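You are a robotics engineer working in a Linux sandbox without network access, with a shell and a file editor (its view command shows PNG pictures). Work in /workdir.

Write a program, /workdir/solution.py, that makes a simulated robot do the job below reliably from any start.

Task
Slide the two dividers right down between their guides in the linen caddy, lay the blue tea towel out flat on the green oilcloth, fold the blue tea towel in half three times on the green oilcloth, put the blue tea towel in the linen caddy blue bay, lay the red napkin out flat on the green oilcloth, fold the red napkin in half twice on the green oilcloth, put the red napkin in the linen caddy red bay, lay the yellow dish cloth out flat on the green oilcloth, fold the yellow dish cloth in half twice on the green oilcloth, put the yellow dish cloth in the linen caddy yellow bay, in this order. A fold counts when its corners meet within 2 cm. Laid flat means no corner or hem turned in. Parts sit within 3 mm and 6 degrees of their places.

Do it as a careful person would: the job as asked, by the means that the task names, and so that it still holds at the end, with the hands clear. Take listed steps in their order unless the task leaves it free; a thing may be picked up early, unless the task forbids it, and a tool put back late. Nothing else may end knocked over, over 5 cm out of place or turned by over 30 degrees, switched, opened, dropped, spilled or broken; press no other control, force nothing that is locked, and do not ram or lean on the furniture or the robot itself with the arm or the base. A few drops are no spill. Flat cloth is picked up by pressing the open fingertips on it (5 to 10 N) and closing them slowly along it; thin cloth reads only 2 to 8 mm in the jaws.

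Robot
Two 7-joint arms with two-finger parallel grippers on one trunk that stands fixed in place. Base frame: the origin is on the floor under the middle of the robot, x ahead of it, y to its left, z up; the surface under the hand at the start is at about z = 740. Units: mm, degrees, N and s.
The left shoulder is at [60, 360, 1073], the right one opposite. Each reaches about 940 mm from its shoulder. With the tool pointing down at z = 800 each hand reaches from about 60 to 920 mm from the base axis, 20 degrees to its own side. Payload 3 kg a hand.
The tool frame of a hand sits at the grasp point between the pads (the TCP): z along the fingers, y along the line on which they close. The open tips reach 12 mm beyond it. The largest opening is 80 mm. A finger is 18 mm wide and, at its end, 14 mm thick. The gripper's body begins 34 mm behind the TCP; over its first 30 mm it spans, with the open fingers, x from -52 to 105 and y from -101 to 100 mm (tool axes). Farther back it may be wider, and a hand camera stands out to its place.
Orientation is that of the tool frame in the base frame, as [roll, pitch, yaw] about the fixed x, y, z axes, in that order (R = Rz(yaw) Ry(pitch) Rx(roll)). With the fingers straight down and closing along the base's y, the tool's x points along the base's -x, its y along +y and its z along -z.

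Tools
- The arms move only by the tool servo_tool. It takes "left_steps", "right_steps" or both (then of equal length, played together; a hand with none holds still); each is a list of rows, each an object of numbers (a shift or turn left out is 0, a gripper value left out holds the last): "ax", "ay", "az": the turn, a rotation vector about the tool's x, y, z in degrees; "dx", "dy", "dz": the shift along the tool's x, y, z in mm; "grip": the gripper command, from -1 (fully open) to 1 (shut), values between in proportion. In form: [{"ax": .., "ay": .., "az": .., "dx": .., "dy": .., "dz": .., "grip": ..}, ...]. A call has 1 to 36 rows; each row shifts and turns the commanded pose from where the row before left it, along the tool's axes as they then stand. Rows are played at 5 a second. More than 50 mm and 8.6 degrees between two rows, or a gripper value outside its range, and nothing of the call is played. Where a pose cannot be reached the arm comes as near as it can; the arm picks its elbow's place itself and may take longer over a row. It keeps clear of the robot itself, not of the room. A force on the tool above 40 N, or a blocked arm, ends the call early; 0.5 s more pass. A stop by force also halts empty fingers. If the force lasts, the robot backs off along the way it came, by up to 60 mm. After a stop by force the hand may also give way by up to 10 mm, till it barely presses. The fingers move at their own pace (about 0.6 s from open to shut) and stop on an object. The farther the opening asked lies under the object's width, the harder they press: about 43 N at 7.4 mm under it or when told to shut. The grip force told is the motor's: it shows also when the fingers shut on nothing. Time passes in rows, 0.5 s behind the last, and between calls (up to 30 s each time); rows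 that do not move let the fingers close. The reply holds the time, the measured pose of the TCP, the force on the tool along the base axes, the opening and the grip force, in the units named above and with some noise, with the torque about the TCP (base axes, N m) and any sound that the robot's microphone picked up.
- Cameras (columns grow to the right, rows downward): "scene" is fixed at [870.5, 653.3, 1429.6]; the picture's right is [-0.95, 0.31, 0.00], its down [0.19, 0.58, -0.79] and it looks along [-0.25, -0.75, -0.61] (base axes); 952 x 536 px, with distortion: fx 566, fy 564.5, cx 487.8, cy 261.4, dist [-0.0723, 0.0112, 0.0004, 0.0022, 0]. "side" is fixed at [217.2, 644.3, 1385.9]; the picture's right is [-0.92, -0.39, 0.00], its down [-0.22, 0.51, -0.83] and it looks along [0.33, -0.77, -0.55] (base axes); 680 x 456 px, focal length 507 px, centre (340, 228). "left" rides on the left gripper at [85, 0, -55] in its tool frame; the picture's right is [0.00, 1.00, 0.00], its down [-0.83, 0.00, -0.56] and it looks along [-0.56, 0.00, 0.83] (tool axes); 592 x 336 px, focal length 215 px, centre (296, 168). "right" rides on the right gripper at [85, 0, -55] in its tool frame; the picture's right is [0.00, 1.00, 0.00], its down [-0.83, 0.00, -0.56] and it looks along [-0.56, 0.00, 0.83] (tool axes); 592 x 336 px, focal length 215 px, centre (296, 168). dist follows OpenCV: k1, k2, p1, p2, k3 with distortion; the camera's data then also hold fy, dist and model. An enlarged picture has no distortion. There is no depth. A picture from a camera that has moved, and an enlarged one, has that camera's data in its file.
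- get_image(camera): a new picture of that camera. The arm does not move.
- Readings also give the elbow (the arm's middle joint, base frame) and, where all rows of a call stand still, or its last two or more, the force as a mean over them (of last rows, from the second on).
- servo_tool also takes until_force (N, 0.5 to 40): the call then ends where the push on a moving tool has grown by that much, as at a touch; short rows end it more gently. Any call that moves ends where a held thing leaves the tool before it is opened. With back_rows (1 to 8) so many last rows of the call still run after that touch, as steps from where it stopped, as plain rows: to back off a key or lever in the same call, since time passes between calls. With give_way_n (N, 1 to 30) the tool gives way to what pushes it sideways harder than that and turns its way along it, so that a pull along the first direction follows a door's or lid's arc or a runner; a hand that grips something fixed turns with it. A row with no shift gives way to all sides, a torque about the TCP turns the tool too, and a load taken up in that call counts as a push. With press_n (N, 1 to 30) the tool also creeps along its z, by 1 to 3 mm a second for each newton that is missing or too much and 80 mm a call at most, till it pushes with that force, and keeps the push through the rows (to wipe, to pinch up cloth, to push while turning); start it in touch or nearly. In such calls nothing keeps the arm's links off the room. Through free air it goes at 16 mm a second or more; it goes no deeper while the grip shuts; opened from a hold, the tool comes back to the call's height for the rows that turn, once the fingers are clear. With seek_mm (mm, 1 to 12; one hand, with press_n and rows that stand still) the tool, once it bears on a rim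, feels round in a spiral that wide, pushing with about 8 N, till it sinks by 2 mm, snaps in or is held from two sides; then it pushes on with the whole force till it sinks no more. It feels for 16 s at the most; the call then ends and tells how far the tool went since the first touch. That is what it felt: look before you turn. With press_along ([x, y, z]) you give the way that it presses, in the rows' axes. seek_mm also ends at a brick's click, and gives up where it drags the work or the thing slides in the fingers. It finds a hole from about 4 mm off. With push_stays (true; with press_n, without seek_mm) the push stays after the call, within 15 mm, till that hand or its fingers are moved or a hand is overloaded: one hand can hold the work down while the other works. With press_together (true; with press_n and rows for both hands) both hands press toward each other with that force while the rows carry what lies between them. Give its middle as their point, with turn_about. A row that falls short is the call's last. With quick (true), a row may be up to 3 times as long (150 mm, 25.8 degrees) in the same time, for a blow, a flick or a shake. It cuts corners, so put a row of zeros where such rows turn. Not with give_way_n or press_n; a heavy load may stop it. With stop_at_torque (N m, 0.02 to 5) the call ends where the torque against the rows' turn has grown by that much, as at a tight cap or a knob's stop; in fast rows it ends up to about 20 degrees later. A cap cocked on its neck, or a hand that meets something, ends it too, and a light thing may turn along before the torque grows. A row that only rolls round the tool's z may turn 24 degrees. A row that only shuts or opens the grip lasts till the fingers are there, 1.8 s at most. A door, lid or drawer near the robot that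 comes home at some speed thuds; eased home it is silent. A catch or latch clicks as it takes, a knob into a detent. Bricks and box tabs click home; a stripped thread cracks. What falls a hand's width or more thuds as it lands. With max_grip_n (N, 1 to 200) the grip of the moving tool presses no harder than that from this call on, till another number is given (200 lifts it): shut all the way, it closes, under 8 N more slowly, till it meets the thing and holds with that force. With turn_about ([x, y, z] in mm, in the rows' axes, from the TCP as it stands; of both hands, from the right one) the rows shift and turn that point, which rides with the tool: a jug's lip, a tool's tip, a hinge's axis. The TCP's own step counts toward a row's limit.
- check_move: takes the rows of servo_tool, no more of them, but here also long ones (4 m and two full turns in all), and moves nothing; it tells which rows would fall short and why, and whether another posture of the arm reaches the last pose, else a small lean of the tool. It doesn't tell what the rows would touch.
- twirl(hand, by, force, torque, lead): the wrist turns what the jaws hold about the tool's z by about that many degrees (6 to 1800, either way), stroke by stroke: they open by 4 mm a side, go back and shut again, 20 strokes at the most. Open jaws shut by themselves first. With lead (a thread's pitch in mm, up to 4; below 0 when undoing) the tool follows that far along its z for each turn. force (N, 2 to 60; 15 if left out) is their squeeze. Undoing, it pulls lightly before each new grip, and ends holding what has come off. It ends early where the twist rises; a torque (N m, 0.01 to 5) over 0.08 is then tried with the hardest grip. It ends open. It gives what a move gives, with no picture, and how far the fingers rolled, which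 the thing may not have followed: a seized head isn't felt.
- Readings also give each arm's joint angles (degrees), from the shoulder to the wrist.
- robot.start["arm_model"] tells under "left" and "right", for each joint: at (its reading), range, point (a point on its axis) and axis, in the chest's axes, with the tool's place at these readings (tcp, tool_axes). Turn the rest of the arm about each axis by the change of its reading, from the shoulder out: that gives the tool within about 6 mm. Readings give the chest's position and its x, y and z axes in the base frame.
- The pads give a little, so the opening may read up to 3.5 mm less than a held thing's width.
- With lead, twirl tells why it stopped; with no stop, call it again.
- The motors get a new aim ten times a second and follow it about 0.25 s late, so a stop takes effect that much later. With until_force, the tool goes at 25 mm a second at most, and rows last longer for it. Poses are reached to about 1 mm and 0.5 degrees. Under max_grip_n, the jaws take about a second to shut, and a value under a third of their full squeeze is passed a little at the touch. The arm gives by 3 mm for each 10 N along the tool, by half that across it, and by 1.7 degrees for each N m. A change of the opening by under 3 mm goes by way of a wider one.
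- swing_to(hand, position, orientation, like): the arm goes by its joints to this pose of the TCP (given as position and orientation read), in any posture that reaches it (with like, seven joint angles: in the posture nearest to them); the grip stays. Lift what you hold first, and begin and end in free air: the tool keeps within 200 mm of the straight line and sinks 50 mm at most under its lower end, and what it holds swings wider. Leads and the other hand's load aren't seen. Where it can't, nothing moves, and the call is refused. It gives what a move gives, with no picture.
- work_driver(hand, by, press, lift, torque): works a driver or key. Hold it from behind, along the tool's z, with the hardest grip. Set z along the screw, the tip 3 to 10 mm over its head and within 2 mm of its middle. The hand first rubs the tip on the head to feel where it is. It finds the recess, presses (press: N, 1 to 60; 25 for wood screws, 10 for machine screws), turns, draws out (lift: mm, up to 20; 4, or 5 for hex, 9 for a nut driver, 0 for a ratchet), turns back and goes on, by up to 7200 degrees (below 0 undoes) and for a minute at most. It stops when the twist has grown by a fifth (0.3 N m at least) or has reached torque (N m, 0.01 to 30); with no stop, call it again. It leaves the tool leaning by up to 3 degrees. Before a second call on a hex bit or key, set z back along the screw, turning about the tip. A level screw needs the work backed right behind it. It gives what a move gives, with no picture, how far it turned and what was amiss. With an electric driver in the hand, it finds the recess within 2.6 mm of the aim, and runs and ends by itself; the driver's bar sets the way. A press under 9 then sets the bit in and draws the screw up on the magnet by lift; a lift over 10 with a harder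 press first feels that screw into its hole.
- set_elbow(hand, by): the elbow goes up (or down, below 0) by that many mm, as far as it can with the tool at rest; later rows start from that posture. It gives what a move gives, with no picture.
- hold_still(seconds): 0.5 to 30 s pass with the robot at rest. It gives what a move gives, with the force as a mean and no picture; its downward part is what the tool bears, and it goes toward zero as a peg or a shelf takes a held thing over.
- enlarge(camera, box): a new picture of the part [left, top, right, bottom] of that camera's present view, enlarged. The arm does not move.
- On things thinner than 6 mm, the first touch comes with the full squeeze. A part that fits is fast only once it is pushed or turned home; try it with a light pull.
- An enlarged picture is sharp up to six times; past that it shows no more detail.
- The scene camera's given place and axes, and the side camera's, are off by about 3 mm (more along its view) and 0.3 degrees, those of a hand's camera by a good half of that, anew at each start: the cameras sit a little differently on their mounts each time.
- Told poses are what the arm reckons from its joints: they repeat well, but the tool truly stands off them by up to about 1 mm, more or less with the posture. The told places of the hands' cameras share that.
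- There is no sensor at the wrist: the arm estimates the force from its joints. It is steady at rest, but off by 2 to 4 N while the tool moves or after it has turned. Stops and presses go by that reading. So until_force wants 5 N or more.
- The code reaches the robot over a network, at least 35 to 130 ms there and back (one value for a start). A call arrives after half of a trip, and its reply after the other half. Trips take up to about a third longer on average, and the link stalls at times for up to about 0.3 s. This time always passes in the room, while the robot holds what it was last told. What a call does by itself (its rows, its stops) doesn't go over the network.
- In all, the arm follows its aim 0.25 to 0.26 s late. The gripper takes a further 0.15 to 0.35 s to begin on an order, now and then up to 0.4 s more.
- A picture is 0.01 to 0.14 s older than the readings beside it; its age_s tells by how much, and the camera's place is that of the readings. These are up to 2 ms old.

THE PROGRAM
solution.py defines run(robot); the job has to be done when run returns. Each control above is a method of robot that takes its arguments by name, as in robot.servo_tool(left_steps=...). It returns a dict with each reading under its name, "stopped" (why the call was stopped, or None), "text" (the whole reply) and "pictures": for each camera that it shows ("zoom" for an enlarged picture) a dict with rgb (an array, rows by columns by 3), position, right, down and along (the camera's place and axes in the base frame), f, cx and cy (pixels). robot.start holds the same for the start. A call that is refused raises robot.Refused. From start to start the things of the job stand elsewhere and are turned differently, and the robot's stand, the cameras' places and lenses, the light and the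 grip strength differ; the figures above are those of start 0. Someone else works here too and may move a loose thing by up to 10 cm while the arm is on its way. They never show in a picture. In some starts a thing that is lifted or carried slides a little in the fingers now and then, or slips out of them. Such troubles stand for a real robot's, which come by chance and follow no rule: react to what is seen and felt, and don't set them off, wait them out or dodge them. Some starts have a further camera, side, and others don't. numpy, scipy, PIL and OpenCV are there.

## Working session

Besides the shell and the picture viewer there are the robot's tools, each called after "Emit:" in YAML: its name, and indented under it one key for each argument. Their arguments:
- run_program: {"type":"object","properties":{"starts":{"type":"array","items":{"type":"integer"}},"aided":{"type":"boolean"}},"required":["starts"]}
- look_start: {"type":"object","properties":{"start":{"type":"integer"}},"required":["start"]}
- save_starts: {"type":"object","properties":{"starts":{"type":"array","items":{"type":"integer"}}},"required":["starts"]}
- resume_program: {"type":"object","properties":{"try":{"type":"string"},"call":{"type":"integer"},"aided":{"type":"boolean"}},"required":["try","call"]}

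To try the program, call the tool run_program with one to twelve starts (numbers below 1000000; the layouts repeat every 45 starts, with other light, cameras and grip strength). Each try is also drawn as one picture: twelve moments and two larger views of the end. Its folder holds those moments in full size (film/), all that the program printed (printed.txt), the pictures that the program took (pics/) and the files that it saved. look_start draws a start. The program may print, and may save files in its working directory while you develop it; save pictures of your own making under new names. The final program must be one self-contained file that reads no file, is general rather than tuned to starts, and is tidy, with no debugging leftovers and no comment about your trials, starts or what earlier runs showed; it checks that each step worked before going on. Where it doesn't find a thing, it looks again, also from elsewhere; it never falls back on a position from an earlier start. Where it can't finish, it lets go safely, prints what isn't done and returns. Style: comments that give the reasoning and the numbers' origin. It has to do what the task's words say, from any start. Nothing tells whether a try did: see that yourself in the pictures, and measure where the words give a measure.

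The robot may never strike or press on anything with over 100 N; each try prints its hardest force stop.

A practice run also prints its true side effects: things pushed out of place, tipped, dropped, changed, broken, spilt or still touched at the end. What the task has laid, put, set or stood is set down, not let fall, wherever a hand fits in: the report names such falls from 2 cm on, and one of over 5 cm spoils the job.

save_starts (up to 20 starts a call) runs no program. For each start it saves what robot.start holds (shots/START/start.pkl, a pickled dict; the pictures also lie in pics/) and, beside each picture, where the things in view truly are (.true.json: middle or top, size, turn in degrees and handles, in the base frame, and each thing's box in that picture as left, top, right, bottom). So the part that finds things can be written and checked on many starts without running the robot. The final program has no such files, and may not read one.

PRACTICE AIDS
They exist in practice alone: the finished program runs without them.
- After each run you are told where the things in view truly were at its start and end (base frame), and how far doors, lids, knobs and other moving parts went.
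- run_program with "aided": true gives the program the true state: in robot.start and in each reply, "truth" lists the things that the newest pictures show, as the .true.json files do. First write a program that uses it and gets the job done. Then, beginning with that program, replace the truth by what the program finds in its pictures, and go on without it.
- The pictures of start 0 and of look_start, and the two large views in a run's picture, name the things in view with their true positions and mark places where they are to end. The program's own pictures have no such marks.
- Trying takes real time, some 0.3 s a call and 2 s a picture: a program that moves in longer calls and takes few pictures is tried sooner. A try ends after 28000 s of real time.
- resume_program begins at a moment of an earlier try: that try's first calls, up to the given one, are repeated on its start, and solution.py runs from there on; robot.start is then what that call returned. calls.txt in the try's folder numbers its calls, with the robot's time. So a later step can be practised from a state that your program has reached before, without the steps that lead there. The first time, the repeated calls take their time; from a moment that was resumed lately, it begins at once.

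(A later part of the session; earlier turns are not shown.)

```bash
cd /workdir && cat src/55_pinch.py
```

```text
# ---------------------------------------------------------------------------------------------
# Taking hold of cloth, and letting go of it
# ---------------------------------------------------------------------------------------------

# stance: with the open tips just over the cloth; jaws: their opening; sense: +1 or -1 for the
# side, across the yaw, of the finger that is on the cloth's inner side.
Grasp = namedtuple("Grasp", "stance jaws sense cost")


def inner_way(stance, sense):
    return sense * left_of(toward(stance.yaw))


def skimming(stance, gap, clearance):
    """The stance at the height where its lowest finger tip clears the table by so much."""
    tips = stance.carry([[x, y, 12] for x in (-7, 7) for y in (-gap / 2 - 11, gap / 2 + 11)])
    return stance.moved(UP * (TABLE + clearance - tips[:, 2].min()))


# Where both hands work on one line: the middle between them, the heading from the right hand to the
# left one, their distance, and how far their fingers lean toward each other.
Span = namedtuple("Span", "centre line width splay")


def facing(span, z, back=0.0):
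    """Both hands on a line, their cameras outward; the fingers lean `back` across it."""
    way = toward(span.line)
    return {hand: Stance(at(span.centre + SIDE[hand] * way * span.width / 2, z), span.line - 180 * (hand == "left"),
                         back * left_of(way) - SIDE[hand] * way * span.splay) for hand in HANDS}


class Pincher:
    """A pinch draws the cloth between the finger tips up into a loop. Cloth keeps a sharp crease,
    so the loop is undone as it was made, by pressing the tips down and opening them."""

    def __init__(self, bench):
        self.bench, self.arms = bench, bench.arms
        self.senses = {"left": 1, "right": -1}      # of each hand's last grasp

    def grasps(self, hand, hold, sight, thickness=LAYER):
        """The ways in which a hand can pinch a hold, the easiest first."""
        easy = heading(outward(hand, hold.xy)) - SIDE[hand] * 35
        found = []
        for off in (0, 20, -20, 40, -40, 60, -60):
            way = turned(hold.inward, off)
            centre = hold.xy + hold.inward * (hold.tail + hold.jaws / 2)
            if abs(off) > hold.slack or sight.room(centre + np.outer((-1, 0, 1), way * (hold.jaws / 2 + 7))) < 13:
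                continue
            for sense in (1, -1):
                yaw = wrap(heading(way) - 90 * sense, easy)
                for pitch in (0, 10, -10, 20, -20):
                    stance = skimming(Stance(at(centre, TOUCH), yaw, pitch * toward(yaw)), hold.jaws, thickness)
                    if self.bench.fits(hand, stance) and self.bench.fits(hand, stance.moved(way * hold.jaws / 2)):
                        found.append(Grasp(stance, hold.jaws, sense, abs(off) / 25 + abs(yaw - easy) / 90 + abs(pitch) / 12))
                        break
        return sorted(found, key=lambda grasp: grasp.cost)

    def bear_down(self, touching, gap, press):
        """Presses at these stances, and leaves the hands' aim there. The arms give like springs,
        so their lag behind the aim tells the force; the joints' own estimate of it, and with that
        the tool's press mode, is erratic where a forearm stands upright."""
        aims = each(touching, lambda stance: stance.moved(-UP * GIVE * press))
        stopped = self.arms.play({hand: [aim] * 2 for hand, aim in aims.items()}, gap)
        now = self.arms.stances(aims)
        lacking = {hand: GIVE * press - (0.0 if stopped else now[hand].spot[2] - aims[hand].spot[2]) for hand in aims}
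        say('bear', [f'z{now[h].spot[2] - 752:.1f} lack{lacking[h]:.1f} f{self.arms.force(h)[2]}' for h in aims])   #DBG
        if max(map(abs, lacking.values())) > 0.3 * GIVE * press:
            self.arms.play({hand: [now[hand].moved(-UP * lacking[hand])] for hand in aims}, gap)

    def work_jaws(self, hands, start, gaps, draw=0.0):
        """Changes the opening from `start` through `gaps` while pressing. The hands shift so that
        the inner fingers stand still, or else go outward by `draw` in all; if those moved inward,
        two hands would pull the cloth out of each other's jaws."""
        now = self.arms.stances(hands)
        shifts = (start - np.array(gaps)) / 2 - np.linspace(0, draw, len(gaps))
        return self.arms.play({hand: [now[hand].moved(inner_way(now[hand], self.senses[hand]) * shift) for shift in shifts]
                               for hand in hands}, gaps)

    def close(self, grasps, jaws, press):
        """Closes slowly at first, while the cloth begins to buckle."""
        self.bear_down(each(grasps, lambda grasp: grasp.stance), jaws, press)
        self.senses.update(each(grasps, lambda grasp: grasp.sense))
        stopped = self.work_jaws(grasps, jaws, jaws * vec(0.92, 0.84, 0.76, 0.68, 0.59, 0.5, 0.39, 0.25, 0, 0))
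        if stopped:
            self.arms.grip(grasps, [0, 0])
        say('pinch', jaws, [f"{h[0]} z{self.arms.stance(h).spot[2] - 752:.1f} g{self.arms.gap(h)} f{self.arms.force(h)[2]}" for h in grasps])   #DBG

    def undo(self, hands, jaws):
        """Eases the jaws, presses and opens them, which draws the loops out flat, and rises."""
        self.arms.move(each(self.arms.stances(hands), lambda stance: skimming(stance, 0, 11)), speed=80)
        self.bear_down(each(self.arms.stances(hands), lambda stance: skimming(stance, 8, LAYER)), 8, 9)
        self.work_jaws(hands, 8, np.interp(range(8), (-1, 5), (8, jaws)), 10)
        self.arms.move(each(self.arms.stances(hands), lambda stance: stance.moved(UP * 25)), speed=120, gap=jaws)

    def stroke(self, hand, start, stance, sense, reach, thickness=LAYER):
        """One finger pins the cloth behind `start`. The other, which a lean of 3.5 degrees keeps just
        clear of it, opens outward by `reach` and lays down what stands up or is turned in."""
        inner = inner_way(stance, sense)
        shut = skimming(Stance(at(start + 14 * inner, TOUCH), stance.yaw, stance.lean - 3.5 * inner), 0, thickness)
        over = {hand: eased_reach(hand, shut.level(self.bench.CRUISE - 30)), OTHER[hand]: self.bench.aside(OTHER[hand])}
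        self.arms.follow(self.arms.route([(over, 550), ({hand: shut.moved(UP * 25)}, 300), ({hand: shut.moved(UP * 3)}, 100)]), 0)
        self.bear_down({hand: shut}, 0, 6)
        self.senses[hand] = sense
        self.work_jaws([hand], 0, np.r_[np.linspace(0, reach, int(reach / 7) + 2)[1:], reach, reach])
        self.arms.move({hand: eased_reach(hand, self.arms.stance(hand).moved(UP * 60))}, speed=250)

    def holding(self, hand):
        return 0.9 < self.arms.gap(hand) < 25

    def make_room(self, cloth, sight):
        """If another cloth reaches into the room that this one and the fingers need, the shut left
        fingers press on its tip and slide it off to the left. Tells whether that was needed."""
        limit = self.bench.middle[1] + cloth.length / 2 + 26
        x, y = (sight.others - self.bench.middle).T
        others = sight.others[(sight.others[:, 1] < limit) & (y > 0) & (np.abs(x) < self.bench.half[0] - 20)]
        if len(others) < 60:
            return False
        lowest = others[others[:, 1].argmin()]
        # Pressed on its very tip, a heap would only be rolled up there.
        tip = sight.others[np.linalg.norm(sight.others - lowest, axis=1) < 55].mean(0)
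        tip = sight.others[np.linalg.norm(sight.others - tip, axis=1).argmin()]
        stance = Stance(at(tip, TOUCH), -90)
        dbg_draw({'left': stance}, 'shove')                                                 #DBG
        self.arms.move({"right": self.bench.aside("right")}, {"left": stance.level(self.bench.CRUISE)}, {"left": stance.moved(UP * 25)}, gap=0)
        self.arms.feel("left", stance.moved(-UP * 3), 5)
        pressing = self.arms.stance("left").moved(-UP * 1.0)
        self.arms.move({"left": pressing.moved(vec(0, limit + 30 - lowest[1]))}, speed=120)
        return True

    def approach(self, grasps, jaws):
        """The last stretch slants outward, so that a hem that stands up is laid out and not in."""
        low = each(grasps, lambda grasp: grasp.stance.moved(UP * 4))
        near = each(grasps, lambda grasp: grasp.stance.moved(at(inner_way(grasp.stance, grasp.sense) * 10, 26)))
        over = {hand: eased_reach(hand, stance.level(self.bench.CRUISE)) for hand, stance in near.items()}
        self.arms.follow(self.arms.route([(over, 550), (near, 350), (low, 80)]), jaws)

    def pinch(self, grasps, press=10):
        """Takes hold, and returns the opening that it began with. Shut on nothing, the jaws read
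        0; at 6 mm or more, the cloth stands edgewise between them and will not bear a pull."""
        jaws = max(grasp.jaws for grasp in grasps.values())
        self.approach(grasps, jaws)
        self.close(grasps, jaws, press)
        first = [self.arms.gap(h) for h in grasps]                                          #DBG
        jammed = [hand for hand in grasps if self.arms.gap(hand) > 6]
        if jammed:
            self.arms.follow({hand: [self.arms.stance(hand).moved(UP * 5)] * 4 for hand in jammed})
        second = [self.arms.gap(h) for h in grasps]                                         #DBG
        again = {hand: grasp._replace(stance=grasp.stance.moved(inner_way(grasp.stance, grasp.sense) * 6))
                 for hand, grasp in grasps.items() if not self.holding(hand)}
        if again:
            self.arms.move(each(self.arms.stances(again), lambda stance: stance.moved(UP * 25)), speed=150)
            self.arms.follow(self.arms.route([(each(again, lambda grasp: grasp.stance.moved(UP * rise)), 120)
                                              for rise in (25, 25, 25, 4)]), jaws + 10)
            self.close(again, jaws + 10, press + 2)
        rec('pinch', jaws=jaws, first=first, second=second, last=[self.arms.gap(h) for h in grasps])   #DBG
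        if not all(map(self.holding, grasps)):
            raise Trouble("the pinch missed")
        return jaws

    def trail(self, cloth, hand, jaws):
        """Lifts the cloth by the one hand that holds it and trails it across the oilcloth."""
        drop = 0.9 * math.hypot(cloth.length, cloth.width) - 25
        start = self.bench.middle + (90, SIDE[hand] * 175)
        end = self.bench.middle + (-70, -SIDE[hand] * 105)
        yaw = wrap(heading(start - end) - 90 * self.senses[hand], heading(outward(hand, end)) - SIDE[hand] * 35)
        yaw = heading(outward(hand, end)) + SIDE[hand] * np.clip(roll_of(hand, Stance(at(end, TOUCH), yaw)), -150, 75)
        # It goes straight up if the arm can, so as not to brush other things.
        now = self.arms.stance(hand)
        ways = [eased_reach(hand, now.moved((start - now.xy) * share).level(TABLE + 0.9 * drop), 20) for share in (0, 0.25, 0.5, 0.75, 1)]
        self.arms.glide({hand: next((up for up in ways if FOLDED + 20 < span_of(hand, up) < STRETCHED), ways[-1])}, 1.4)
        for spot, seconds in ((at(start, TABLE + drop), 1.6), (at(end, TOUCH + 25), 2.2)):
            self.arms.glide({hand: eased_reach(hand, Stance(spot, yaw), 20)}, seconds)
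        self.undo([hand], jaws)

    def let_go(self, cloth):
        """Ends a move that went wrong: what a hand still holds aloft is laid on the oilcloth first."""
        for hand in 2 * HANDS:
            if self.holding(hand) and self.arms.stance(hand).spot[2] > TOUCH + 20:
                try:
                    other = OTHER[hand]
                    self.arms.grip([other], [JAWS])
                    clear = self.arms.stance(other).moved(vec(0, SIDE[other] * 30, 50))
                    self.arms.move({other: eased_reach(other, clear)}, {other: self.bench.aside(other)})
                    self.trail(cloth, hand, JAWS)
                except Trouble as trouble:
                    say('LETGO', trouble)                                                   #DBG
                    continue
        self.arms.grip(HANDS, [JAWS])

    # ----- both hands side by side

    def abreast(self, yaws, x, z, width, lean=0.0):
        """Both hands side by side over the oilcloth, their cameras outward. Next to the caddy
        the right hand leans, which lifts its camera over the rim."""
        stances = {}
        for hand in HANDS:
            # Right of the oilcloth is the caddy; on its left the other cloths may reach onto it.
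            y = self.bench.middle[1] - 8 + SIDE[hand] * width / 2
            aslant = -12.0 * np.clip((self.bench.caddy_edge + 135 - y) / 15, 0, 1)
            stances[hand] = Stance(vec(x, y, z), yaws[hand], (lean, aslant))
            if span_of(hand, stances[hand]) > STRETCHED - 12:
                stances[hand] = eased_reach(hand, stances[hand])
        return stances

    def leaning_back(self, place, least):
        """Near the robot the fingers have to lean back, and the hands' bodies then hang lower.
        place(degrees) gives the stances; they are raised as far as the table and the caddy ask."""
        spare = np.interp(place(0)["right"].spot[2], (TOUCH + 40, TOUCH + 150), (10, 60))
        back = next((back for back in range(least, 44, 3) if span_of("right", place(back)["right"]) > FOLDED + spare), 44)
        rim = np.vstack([stance.carry(HAND_RIM) for stance in place(back).values()])
        rise = max(0.0, (self.bench.floor_under(rim) - rim[:, 2]).max())
        return each(place(back), lambda stance: stance.moved(UP * rise))

    def over_edge(self, place, top, skim, hanging, least):
        """The legs that lower a hanging hem behind the table's near edge and draw it over that:
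        set down from above, a curled corner would be tucked under, but so it arrives level and is
        stroked open. place(x, z, degrees) gives the stances."""
        return [(self.leaning_back(lambda back: place(self.bench.table_edge + x, z, back), least), 220)
                for x, z in ((-28, top), (-28, top - 55), (20, max(skim + 10, top - 130)),
                             (max(70, hanging / 2), skim), (hanging + 17, skim))]

    def swoop(self, stances, jaws):
        """Brings both hands from their lookouts to just over these stances on one line."""
        middle = (stances["left"].xy + stances["right"].xy) / 2
        wide = each(stances, lambda stance: stance.moved(unit(stance.xy - middle) * 40).level(self.bench.CRUISE + 40))
        start = self.arms.stances()
        self.arms.trace(lambda share: self.wheeled(start, wide, share), 1.6, jaws)
        self.arms.follow(self.arms.route([(each(stances, lambda stance: stance.moved(UP * rise)), speed)
                                          for rise, speed in ((26, 300), (4, 80))]), jaws)

    @staticmethod
    def wheeled(start, goal, share):
        """Between two places of both hands, turning about their middle so that they keep apart."""
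        stances = {hand: start[hand].blend(goal[hand], share) for hand in HANDS}
        old, new = (ends["left"].xy - ends["right"].xy for ends in (start, goal))
        line = toward(heading(old) + wrap(heading(new) - heading(old)) * share)
        line *= np.interp(share, (0, 1), (np.linalg.norm(old), np.linalg.norm(new)))
        middle = (stances["left"].xy + stances["right"].xy) / 2
        return {hand: eased_reach(hand, stance.moved(middle + SIDE[hand] * line / 2 - stance.xy))
                for hand, stance in stances.items()}
```

```bash
cd /workdir && cat src/60_spread.py
```

```text
# ---------------------------------------------------------------------------------------------
# Laying a cloth out flat
# ---------------------------------------------------------------------------------------------

class Spreader(Pincher):
    """Cloth is always trailed toward the outer finger. The other way, it would turn over about
    the pinch, and the held hem would end rolled in."""

    def __init__(self, bench):
        super().__init__(bench)
        self.chance = np.random.default_rng(0)      # varies the choice when one keeps failing
        self.last_holds = []

    # ----- with one hand

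    def drape(self, cloth, sight, hands=HANDS, noise=0.2):
        """Lifts the cloth by one tip and trails it across the oilcloth: that draws it out, with a
        corner at the trailing end, and gives two hands room to work."""
        choices = []
        for vertex, hand in itertools.product(sight.vertices, hands):
            # Off the oilcloth, only the side of a heap that faces it is known to be free.
            beyond = max(0.0, vertex.xy[1] - max(sight.ring[:, 1].mean() + 30, self.bench.middle[1] + self.bench.half[1]))
            for grasp in self.grasps(hand, tip_hold(vertex), sight)[:1]:
                worth = 2 * squareness(vertex) - vertex.angle / 90 - 0.3 * grasp.cost - beyond / 5
                choices.append((worth + self.chance.normal(0, noise), hand, grasp))
        if not choices or max(choice[0] for choice in choices) < -4:
            depth = ndimage.distance_transform_edt(sight.mask)
            inside = sight.grid.xy[np.unravel_index(depth.argmax(), depth.shape)]
            choices = [(-grasp.cost, hand, grasp) for hand in hands for angle in (0, 90)
                       for grasp in self.grasps(hand, Hold(inside, toward(angle), 40, -25, 50), sight)[:1]]
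        if not choices:
            raise Trouble(f"the {cloth.name} is out of reach")
        _, hand, grasp = max(choices, key=lambda choice: choice[0])
        dbg_draw({hand: grasp}, 'drape')                                                    #DBG
        self.arms.move({OTHER[hand]: self.bench.aside(OTHER[hand])}, speed=550)
        self.trail(cloth, hand, self.pinch({hand: grasp}))
        self.last_holds = []

    # ----- with two hands

    @staticmethod
    def hanging_yaws(stances):
        """The yaws that keep both holds untwisted once the hands are abreast, as far as the hands'
        bodies allow, and how many degrees are left over."""
        twist = wrap(90 - heading(stances["left"].xy - stances["right"].xy))
        wanted = {hand: SIDE[hand] * (stance.yaw + twist) for hand, stance in stances.items()}
        least = 45 if dist(stances["left"].xy, stances["right"].xy) > 240 else 70
        yaws = {hand: float(np.clip(yaw, -180 + least, -least)) for hand, yaw in wanted.items()}
        return ({hand: SIDE[hand] * yaws[hand] for hand in HANDS},
                sum(abs(yaws[hand] - wanted[hand]) for hand in HANDS))

    def workable(self, grasps):
        """Whether the arms stay apart on the way to these grasps, in them and on the way up."""
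        down = each(grasps, lambda grasp: grasp.stance)
        shut = each(grasps, lambda grasp: grasp.stance.moved(inner_way(grasp.stance, grasp.sense) * grasp.jaws / 2))
        if min(room_between(down), room_between(shut)) < 24:
            return False
        aloft = self.abreast(self.hanging_yaws(shut)[0], self.bench.middle[0], TOUCH + 300,
                             dist(shut["left"].xy, shut["right"].xy))
        ways = [{hand: self.bench.lookout(hand).blend(down[hand].level(self.bench.CRUISE), share) for hand in HANDS}
                for share in (0.5, 0.75)] + [self.wheeled(shut, aloft, share) for share in (0.33, 0.66, 1)]
        return min(map(room_between, ways)) > 14

    def choose(self, pairs, sight, noise):
        """The best pair that the hands can take, with their grasps, or None."""
        best, best_worth = None, 0.0
        ranked = sorted(((pair.worth + self.chance.normal(0, noise), pair) for pair in pairs), key=lambda p: -p[0])
        for worth, pair in ranked[:14]:
            if worth < best_worth:
                break
            choices = []
            for left, right in (pair.holds, pair.holds[::-1]):
                twist = abs(wrap(90 - heading(left.xy - right.xy)))
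                if twist < 115:
                    for both in itertools.product(self.grasps("left", left, sight)[:7], self.grasps("right", right, sight)[:7]):
                        # Abreast, the hands face each other: their outer fingers must be on one side.
                        if both[0].sense != both[1].sense:
                            grasps = dict(zip(HANDS, both))
                            wring = self.hanging_yaws(each(grasps, lambda grasp: grasp.stance))[1]
                            cost = both[0].cost + both[1].cost + twist / 60 + wring / 30 + 4 * bool(pair.hem and both[1].sense > 0)
                            choices.append((worth - 0.02 * cost, grasps))
            for worth, grasps in sorted(choices, key=lambda choice: -choice[0])[:14]:
                if worth > best_worth and self.workable(grasps):
                    best, best_worth = (pair, grasps), worth
        return best

    def spread(self, cloth, pair, grasps, turn_over, open_wide):
        """Lifts the cloth by two holds, pulls it taut and trails it onto the oilcloth."""
        middle, half = self.bench.middle, self.bench.half
        jaws = self.pinch(grasps)
        held = self.arms.stances()
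        yaws = self.hanging_yaws(held)[0]
        way = grasps["right"].sense * (-1 if turn_over else 1)
        width = dist(held["left"].xy, held["right"].xy)
        taken = jaws + max(hold.tail for hold in pair.holds)

        def hanging_length():
            if pair.hem:
                return cloth.length + cloth.width - pair.hem - taken
            # The wider the holds are apart, the nearer they are to a diagonal, and the less hangs.
            return float(np.clip(cloth.length + cloth.width - width - 2 * taken + 20, 0.72 * cloth.width, cloth.length))

        up = {hand: eased_reach(hand, stance.moved(UP * 110)) for hand, stance in held.items()}
        self.arms.glide(up, 0.8)
        top = TOUCH + hanging_length() + 45
        aloft = self.abreast(yaws, middle[0] + 20, top, width - 4)
        self.arms.trace(lambda share: self.wheeled(up, aloft, share), 1.8)
        # The hands part till the cloth pulls back, and no farther than the oilcloth has room for.
        widest = min(pair.hem - 20 if pair.hem else math.hypot(cloth.length, cloth.width), 2 * half[1] - 60)
        if widest > width:
            taut = self.abreast(yaws, middle[0] + 20, top, widest)
            self.arms.play(self.arms.route([(taut, 40)]), until_force=6)
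        say('taut', [(self.arms.gap(h), self.arms.state[h + '_grasp_force']) for h in HANDS], round(dist(*[s.xy for s in self.arms.stances().values()])))   #DBG
        if not all(map(self.holding, HANDS)):
            raise Trouble("the cloth slipped out")
        width = dist(*[stance.xy for stance in self.arms.stances().values()]) - 4
        length = hanging_length()
        top = TOUCH + length + 15
        over_edge = way < 0 and open_wide and pair.hem and not turn_over
        end_z = TOUCH + (30 if over_edge else 22)

        def placed(x, z):
            return self.leaning_back(lambda back: self.abreast(yaws, x, z, width, -back), 0)

        if way > 0:
            # The stand may reach 25 mm over the oilcloth's far edge.
            last = middle[0] + min(half[0] - 50 - taken - 25 * turn_over, (length - taken) / 2 + 5)
            legs = self.over_edge(lambda x, z, back: self.abreast(yaws, x, z, width, -back), top + 20, TOUCH + 36, min(length, 270), 0)
            self.arms.glide(legs[0][0], 1.6)
            self.arms.follow(self.arms.route(legs[1:] + [(placed(last, end_z), 150)]))
        else:
            # With no edge to draw it over, the hem meets the table at a shallow angle and is drawn on.
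            last = max(middle[0] - 15 - (length - taken) / 2, middle[0] - half[0] + taken + 25 + 15 * turn_over)
            if over_edge:
                last = self.bench.table_edge + 5
            first = min(last + length + 55, middle[0] + half[0] + 10)
            self.arms.glide(self.abreast(yaws, first, top, width), 1.3)
            self.arms.trace(lambda share: placed(first + (last - first) * share,
                                                 np.interp(share, (0, 0.22, 1), (top, top - 42, end_z))), 1.8)
        self.last_holds = [stance.xy for stance in self.arms.stances().values()]
        D.opt.update(way=way, edge=bool(over_edge), laid=own(cloth.name))                   #DBG
        if over_edge or turn_over:
            self.work_jaws(HANDS, 3, [30, 55, 55])
        else:
            self.undo(HANDS, jaws)

    # ----- sliding, which leaves no crease

    def drag(self, hands, span, shift, turn=0.0):
        """Presses shut fingers on the cloth with about 5 N, and shifts and turns it with them."""
        def touching(share, splay):
            moved = span._replace(centre=span.centre + shift * share, line=span.line + turn * share, splay=splay)
            return {hand: skimming(eased_reach(hand, facing(moved, TOUCH)[hand], 14), 0, LAYER) for hand in hands}

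        splay = 0
        if len(hands) == 2:
            splay = next((splay for splay in range(0, 16, 3)
                          if min(room_between(touching(share, splay)) for share in (0, 0.5, 1)) > 10), 15)
            self.swoop(touching(0, splay), 0)
        else:
            self.arms.move({OTHER[hands[0]]: self.bench.aside(OTHER[hands[0]])},
                           *[each(touching(0, 0), lambda stance: stance.moved(UP * rise)) for rise in (100, 25, 8)], speed=300, gap=0)
        shares = np.linspace(0, 1, 3 + int(max(np.linalg.norm(shift) / 24, abs(turn) / 8)))
        stations = [each(touching(share, splay), lambda stance: stance.moved(-UP * GIVE * 5)) for share in np.r_[0, shares]]
        self.arms.follow({hand: [station[hand] for station in stations] for hand in hands})
        self.last_holds = [span.centre + shift + turned(xy - span.centre, turn) for xy in self.last_holds]

    def draw_in(self, sight):
        """Slides a cloth that hangs over the table's edge back onto the oilcloth, by its far end."""
        inner = sight.grid.xy[ndimage.distance_transform_edt(sight.mask) > min(24, sight.area / 1000)]
        inner = inner[np.abs(inner[:, 1] - self.bench.middle[1]) < 135]
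        if not len(inner):
            return False
        left, right = (inner[(inner @ (1, SIDE[hand] * 0.8)).argmax()] for hand in HANDS)
        both = left[1] - right[1] > max(150, 1.5 * abs(left[0] - right[0]))
        far = inner[inner[:, 0].argmax()]
        span = Span((left + right) / 2, heading(left - right), dist(left, right), 0) if both else Span(far, 90, 0, 0)
        shift = vec(min(125, self.bench.middle[0] + self.bench.half[0] - 45 - sight.ring[:, 0].max()),
                    np.clip(self.bench.middle[1] - 5 - (sight.ring[:, 1].min() + sight.ring[:, 1].max()) / 2, -30, 30))
        if shift[0] < 30:
            return False
        dbg_draw(facing(span, TOUCH), 'in')                                                 #DBG
        self.drag(HANDS if both else ["left" if far[1] > 0 else "right"], span, shift)
        return True

    def wipe(self, frame, short):
        """Pushes the near hem over the table's edge. What was tucked under falls open there, and
        is stroked flat when the cloth is drawn back in."""
        out, inset = frame.normals[NEAR], 105.0
        span = Span(frame.along(NEAR, [0.5])[0] - out * inset, wrap(heading(out) - 90, 90), min(frame.lengths[NEAR] - 50, 250), 0)
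        goal = vec(self.bench.table_edge + inset - 60 + np.clip(short, 0, 36) / 2, self.bench.middle[1] - 5)
        dbg_draw(facing(span, TOUCH), 'wipe')                                               #DBG
        self.drag(HANDS, span, goal - span.centre, 90 - span.line)

    def rotate(self, frame, sense):
        """Turns a square cloth by a quarter, anticlockwise if `sense` is 1, from one diagonal to the other."""
        left, right = frame.corners[[1, 3] if sense > 0 else [2, 0]]
        span = Span(frame.centre, heading(left - right), 0.72 * dist(left, right), 0)
        dbg_draw(facing(span, TOUCH), 'rot')                                                #DBG
        self.drag(HANDS, span, self.bench.middle - (50, 10) - frame.centre, 90 + sense * 45 - span.line)

    def centre(self, frame):
        """Slides a cloth that comes close to the oilcloth's rim to its middle. Tells whether it did."""
        if (np.abs(frame.corners - self.bench.middle) < self.bench.half - (4, 12)).all():
            return False
        span = Span(frame.centre, wrap(heading(frame.normals[LEFT]), 90), 230, 0)
        dbg_draw(facing(span, TOUCH), 'centre')                                             #DBG
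        self.drag(HANDS, span, self.bench.middle - (15, 0) - frame.centre, 90 - span.line)
        return True

    # ----- smoothing

    def brush(self, sight, strokes):
        for start, end in sorted(strokes, key=lambda stroke: -stroke[1][1]):
            way, jaws = unit(end - start), min(dist(start, end), 76.0)
            choices = [(grasp.cost + 0.5 * (SIDE[hand] * (end[1] - self.bench.middle[1]) < 0), hand, grasp) for hand in HANDS
                       for grasp in self.grasps(hand, Hold(start - 14 * way, -way, 20, -jaws, jaws), sight)]
            if choices:
                _, hand, grasp = min(choices, key=lambda choice: choice[0])
                self.stroke(hand, start, grasp.stance, grasp.sense, jaws)

    @staticmethod
    def flaws(cloth, frame):
        """The strokes that would lay down what is missing from the outline, with how much that is.
        A flap reaches as far in from its crease as the outline misses."""
        found = []
        for corner, missing in zip(frame.corners, frame.missing(frame.corners)):
            if missing > 8:
                way = unit(corner - frame.centre)
                found.append((missing, corner - way * (2 * missing + 14), corner + way * 4))
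        wanted = (cloth.length, cloth.width) if frame.lengths[0] > frame.lengths[1] else (cloth.width, cloth.length)
        for side, normal in enumerate(frame.normals):
            depth, point = frame.dent(side)
            if depth > 10:
                found.append((depth, point - normal * (2 * depth + 14), point + normal * 4))
            # A side that is too short has a hem turned in, or standing, at one of its ends.
            short = wanted[side % 2] - frame.lengths[side]
            if short > 15:
                for end, way in zip(frame.along(side, (0, 1)), (-left_of(normal), left_of(normal))):
                    found.append((short, end - way * (short + 14) - normal * 16, end + way * (short + 4) - normal * 16))
        return found

    @staticmethod
    def side_pairs(cloth, frame, last_holds):
        """For a cloth that lies nearly open: its sides, the soundest first."""
        missing = frame.missing(frame.corners)
        pairs = []
        for side, normal in enumerate(frame.normals):
            hem = min(cloth.length, cloth.width, key=lambda size: abs(size - frame.lengths[side]))
            if hem != cloth.length:
                continue
            ends = missing[[side, (side + 1) % 4]]
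            holds = []
            for corner, gone, way in zip(frame.along(side, (0, 1)), ends, (left_of(normal), -left_of(normal))):
                point = corner + way * (13 + 1.3 * max(0.0, gone - 8))
                while frame.missing([point])[0] > 1 and dist(point, corner) < 150:
                    point = point - normal * 2
                holds.append(Hold(point, -normal, 0, TAIL, JAWS))
            worth = 1.3 + 0.1 * abs(normal[0]) - 0.008 * (ends.sum() + frame.dent(side)[0])
            # What the last pinches left is best mended by letting it hang from the opposite side.
            if last_holds:
                worth -= 0.2 * unit(np.mean(last_holds, axis=0) - frame.centre) @ normal
            pairs.append(Pair(worth, holds, hem))
        return pairs

    def crimp(self, sight, corner, way):
        """A corner that was once turned over curls up again however often it is smoothed. So it is
        stroked out, bent the other way by a pinch, and opened. `way` leads into the cloth."""
        choices = [(grasp.cost + 0.5 * (SIDE[hand] * (corner[1] - self.bench.middle[1]) < 0), hand, grasp) for hand in HANDS
                   for grasp in self.grasps(hand, Hold(corner, way, 20, 9, JAWS), sight)]
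        if choices:
            _, hand, grasp = min(choices, key=lambda choice: choice[0])
            dbg_draw({hand: grasp}, 'crimp')                                                #DBG
            stations = [{hand: eased_reach(hand, grasp.stance.moved(at(way * 44, rise)))} for rise in (100, 30, 4)]
            stations[0][OTHER[hand]] = self.bench.aside(OTHER[hand])
            self.arms.follow(self.arms.route(list(zip(stations + [{hand: grasp.stance.moved(UP * 3)}], (550, 350, 120, 80)))), JAWS)
            self.close({hand: grasp}, JAWS, 10)
            self.undo([hand], JAWS + 6)

    def mend(self, cloth, sight, frame, flaws, tried):
        """One step toward opening what is turned in, without lifting the cloth. Returns its name, or None."""
        missing = frame.missing(frame.corners)
        standing = (sight.parallax(frame.corners) > 2.6) & (missing > 7.5)
        if tried[-1:] == ["wipe"]:
            standing[2:] |= missing[2:] > 8         # what is still turned in there lies on top
        if standing.any() and tried.count("crimp") < 3:
            for corner in frame.corners[standing]:
                self.crimp(sight, corner, unit(sum(-normal for normal in frame.normals if normal @ (corner - frame.centre) > 0)))
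            return "crimp"
        under = (missing > 8) & ~standing
        short = [(cloth.length, cloth.width)[side % 2] - frame.lengths[side] for side in range(4)]
        held = [bool(self.last_holds) and unit(np.mean(self.last_holds, axis=0) - frame.centre) @ normal > 0.5
                for normal in frame.normals]
        hems = [frame.dent(side)[0] > 10 or max(short[side - 1], short[side - 3]) > 15 and not held[side - 2]
                for side in range(4)]
        if (hems[NEAR] or under[2:].any()) and tried[-1:] != ["wipe"] and tried.count("wipe") < 3:
            self.wipe(frame, max(short[LEFT], short[RIGHT]))
            return "wipe"
        if cloth.length == cloth.width and tried.count("rotate") < 3 and (under[:2].any() or hems[FAR] or hems[LEFT] or hems[RIGHT]):
            self.rotate(frame, 1 if under[1] or hems[LEFT] else -1)
            return "rotate"
        if flaws and "brush" not in tried:
            dbg_draw({}, 'brush', flaws)                                                    #DBG
            self.brush(sight, [flaw[1:] for flaw in flaws])
            return "brush"
        return None

    def lay_flat(self, cloth, rounds=30):
        """Returns the sight of the cloth once it lies flat on the oilcloth."""
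        tried, relaid, best_share, stuck, shoves, mendable = [], 0, 0.0, 0, 0, 45
        self.last_holds = []
        for _ in range(rounds):
            try:
                sight = self.bench.look(cloth)
                if sight and (sight.ring[:, 0] < self.bench.table_edge + 5).sum() > 30 and self.draw_in(sight):
                    continue
                if sight is None or (np.abs(sight.grid.xy[sight.mask] - self.bench.middle) > self.bench.half + 15).any(-1).mean() > 0.3:
                    self.fetch(cloth)
                    continue
                if shoves < 3:
                    shoves += 1
                    if self.make_room(cloth, sight):
                        continue
                    shoves -= 1
                share = sight.area / (cloth.length * cloth.width)
                stuck = 0 if share > min(best_share + 0.05, 0.75) else stuck + 1
                best_share = max(share, best_share)
                pairs = pairs_of(sight.ring, sight.vertices, cloth, self.last_holds)
                turn_over = False
                if share > 0.75:
                    frame = Frame(sight.ring)
                    flaws = self.flaws(cloth, frame)
                    lengthwise = cloth.length == cloth.width or frame.lengths[0] > frame.lengths[1]
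                    worst = max([0.0] + [flaw[0] for flaw in flaws])
                    dbg_frame(frame, flaws)                                                 #DBG
                    if worst < mendable and lengthwise and share > 0.82:
                        step = self.mend(cloth, sight, frame, flaws, tried)
                        if step:
                            tried.append(step)
                            continue
                    if worst < 12 and lengthwise and frame.skew < 26 and share > 0.94:
                        if tried.count("centre") < 2 and self.centre(frame):
                            tried.append("centre")
                            continue
                        dbg_draw({}, 'FLAT'); closeup(self.bench, sight, 'c')               #DBG
                        return sight
                    # What neither brushing nor trailing opens is tucked under; it has to come on top.
                    mendable = 75 if lengthwise and share > 0.85 else mendable
                    relaid += bool(tried)
                    turn_over = relaid == 3
                    relaid %= 3
                    pairs = self.side_pairs(cloth, frame, self.last_holds) + [pair._replace(worth=pair.worth - 0.3) for pair in pairs]
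                tried = []
                choice = self.choose(pairs, sight, 0.02 + 0.03 * stuck) if stuck < 4 and share > 0.28 or stuck == 1 else None
                if choice:
                    dbg_draw(choice[1], f"{'F' if turn_over else 'A' if choice[0].hem else 'D'}{choice[0].worth:.2f}")   #DBG
                    self.spread(cloth, *choice, turn_over, share > 0.58)
                else:
                    self.drape(cloth, sight, noise=0.2 + 0.2 * stuck)
                    best_share = 0.0
            except Trouble as trouble:
                say('TROUBLE', trouble); D.opt['trouble'] = str(trouble)[:60]               #DBG
                self.let_go(cloth)
                self.last_holds = []
        raise Trouble(f"the {cloth.name} could not be laid flat")

    def fetch(self, cloth):
        """Finds a cloth that lies beside the oilcloth, and drapes it over that."""
        middle, half = self.bench.middle, self.bench.half
        places = [middle + offset for offset in ((40, half[1] + 90), (-90, half[1] + 160), (200, half[1] + 140), (half[0] + 60, 0))]
        for _ in range(8):
            place = places.pop(0)
            hand = "left" if place[1] > -60 else "right"
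            self.arms.move({OTHER[hand]: self.bench.aside(OTHER[hand]), hand: eased_reach(hand, viewpoint(place, 450, 0, 20))}, gap=80)
            sight = self.bench.see(cloth, [hand], place, TABLE + 8)
            if sight and dist(sight.ring.mean(0), place) < 60:
                return self.drape(cloth, sight, [hand])
            if sight:
                places.insert(0, sight.ring.mean(0))
            if not places:
                break
        raise Trouble(f"the {cloth.name} was not found")


    def rescue(self, cloth):
        """Takes a cloth that has fallen into the caddy back to the oilcloth: by a part that shows in
        another bay, else from its own. The fingers keep clear of the dividers and walls."""
        for shift in (0, 40, -40, 0, 20):
            sight = self.bench.look(cloth)
            if sight and sight.area > 0.07 * cloth.length * cloth.width and sight.room(sight.ring.mean(0)) > 40:
                return
            try:
                self.arms.move({"left": self.bench.aside("left")})
                grid, mask = self.bench.astray_in_caddy(cloth)
                depth = ndimage.distance_transform_edt(mask)
                depth *= np.any([in_bay(bay, grid.xy, vec(-18, -42)) for bay in self.bench.bays.values()], axis=0)
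                place = (grid.xy[np.unravel_index(depth.argmax(), depth.shape)] if depth.max() > 12
                         else self.bench.bays[cloth.colour].centre + (0, shift))
                stance = eased_reach("right", Stance(at(place, FLOOR + 12)))
                self.arms.move({"right": eased_reach("right", stance.moved(UP * 110))}, {"right": stance.moved(UP * 55)}, gap=66)
                self.arms.feel("right", stance, 10)
                self.arms.grip(["right"], [50, 35, 20, 0, 0])
                say('rescue', place, depth.max(), self.arms.stance('right').spot, self.arms.gap('right'))   #DBG
                if self.holding("right"):
                    self.trail(cloth, "right", JAWS)
            except Trouble as trouble:
                say('RESCUE', trouble)                                                      #DBG
                self.let_go(cloth)
```

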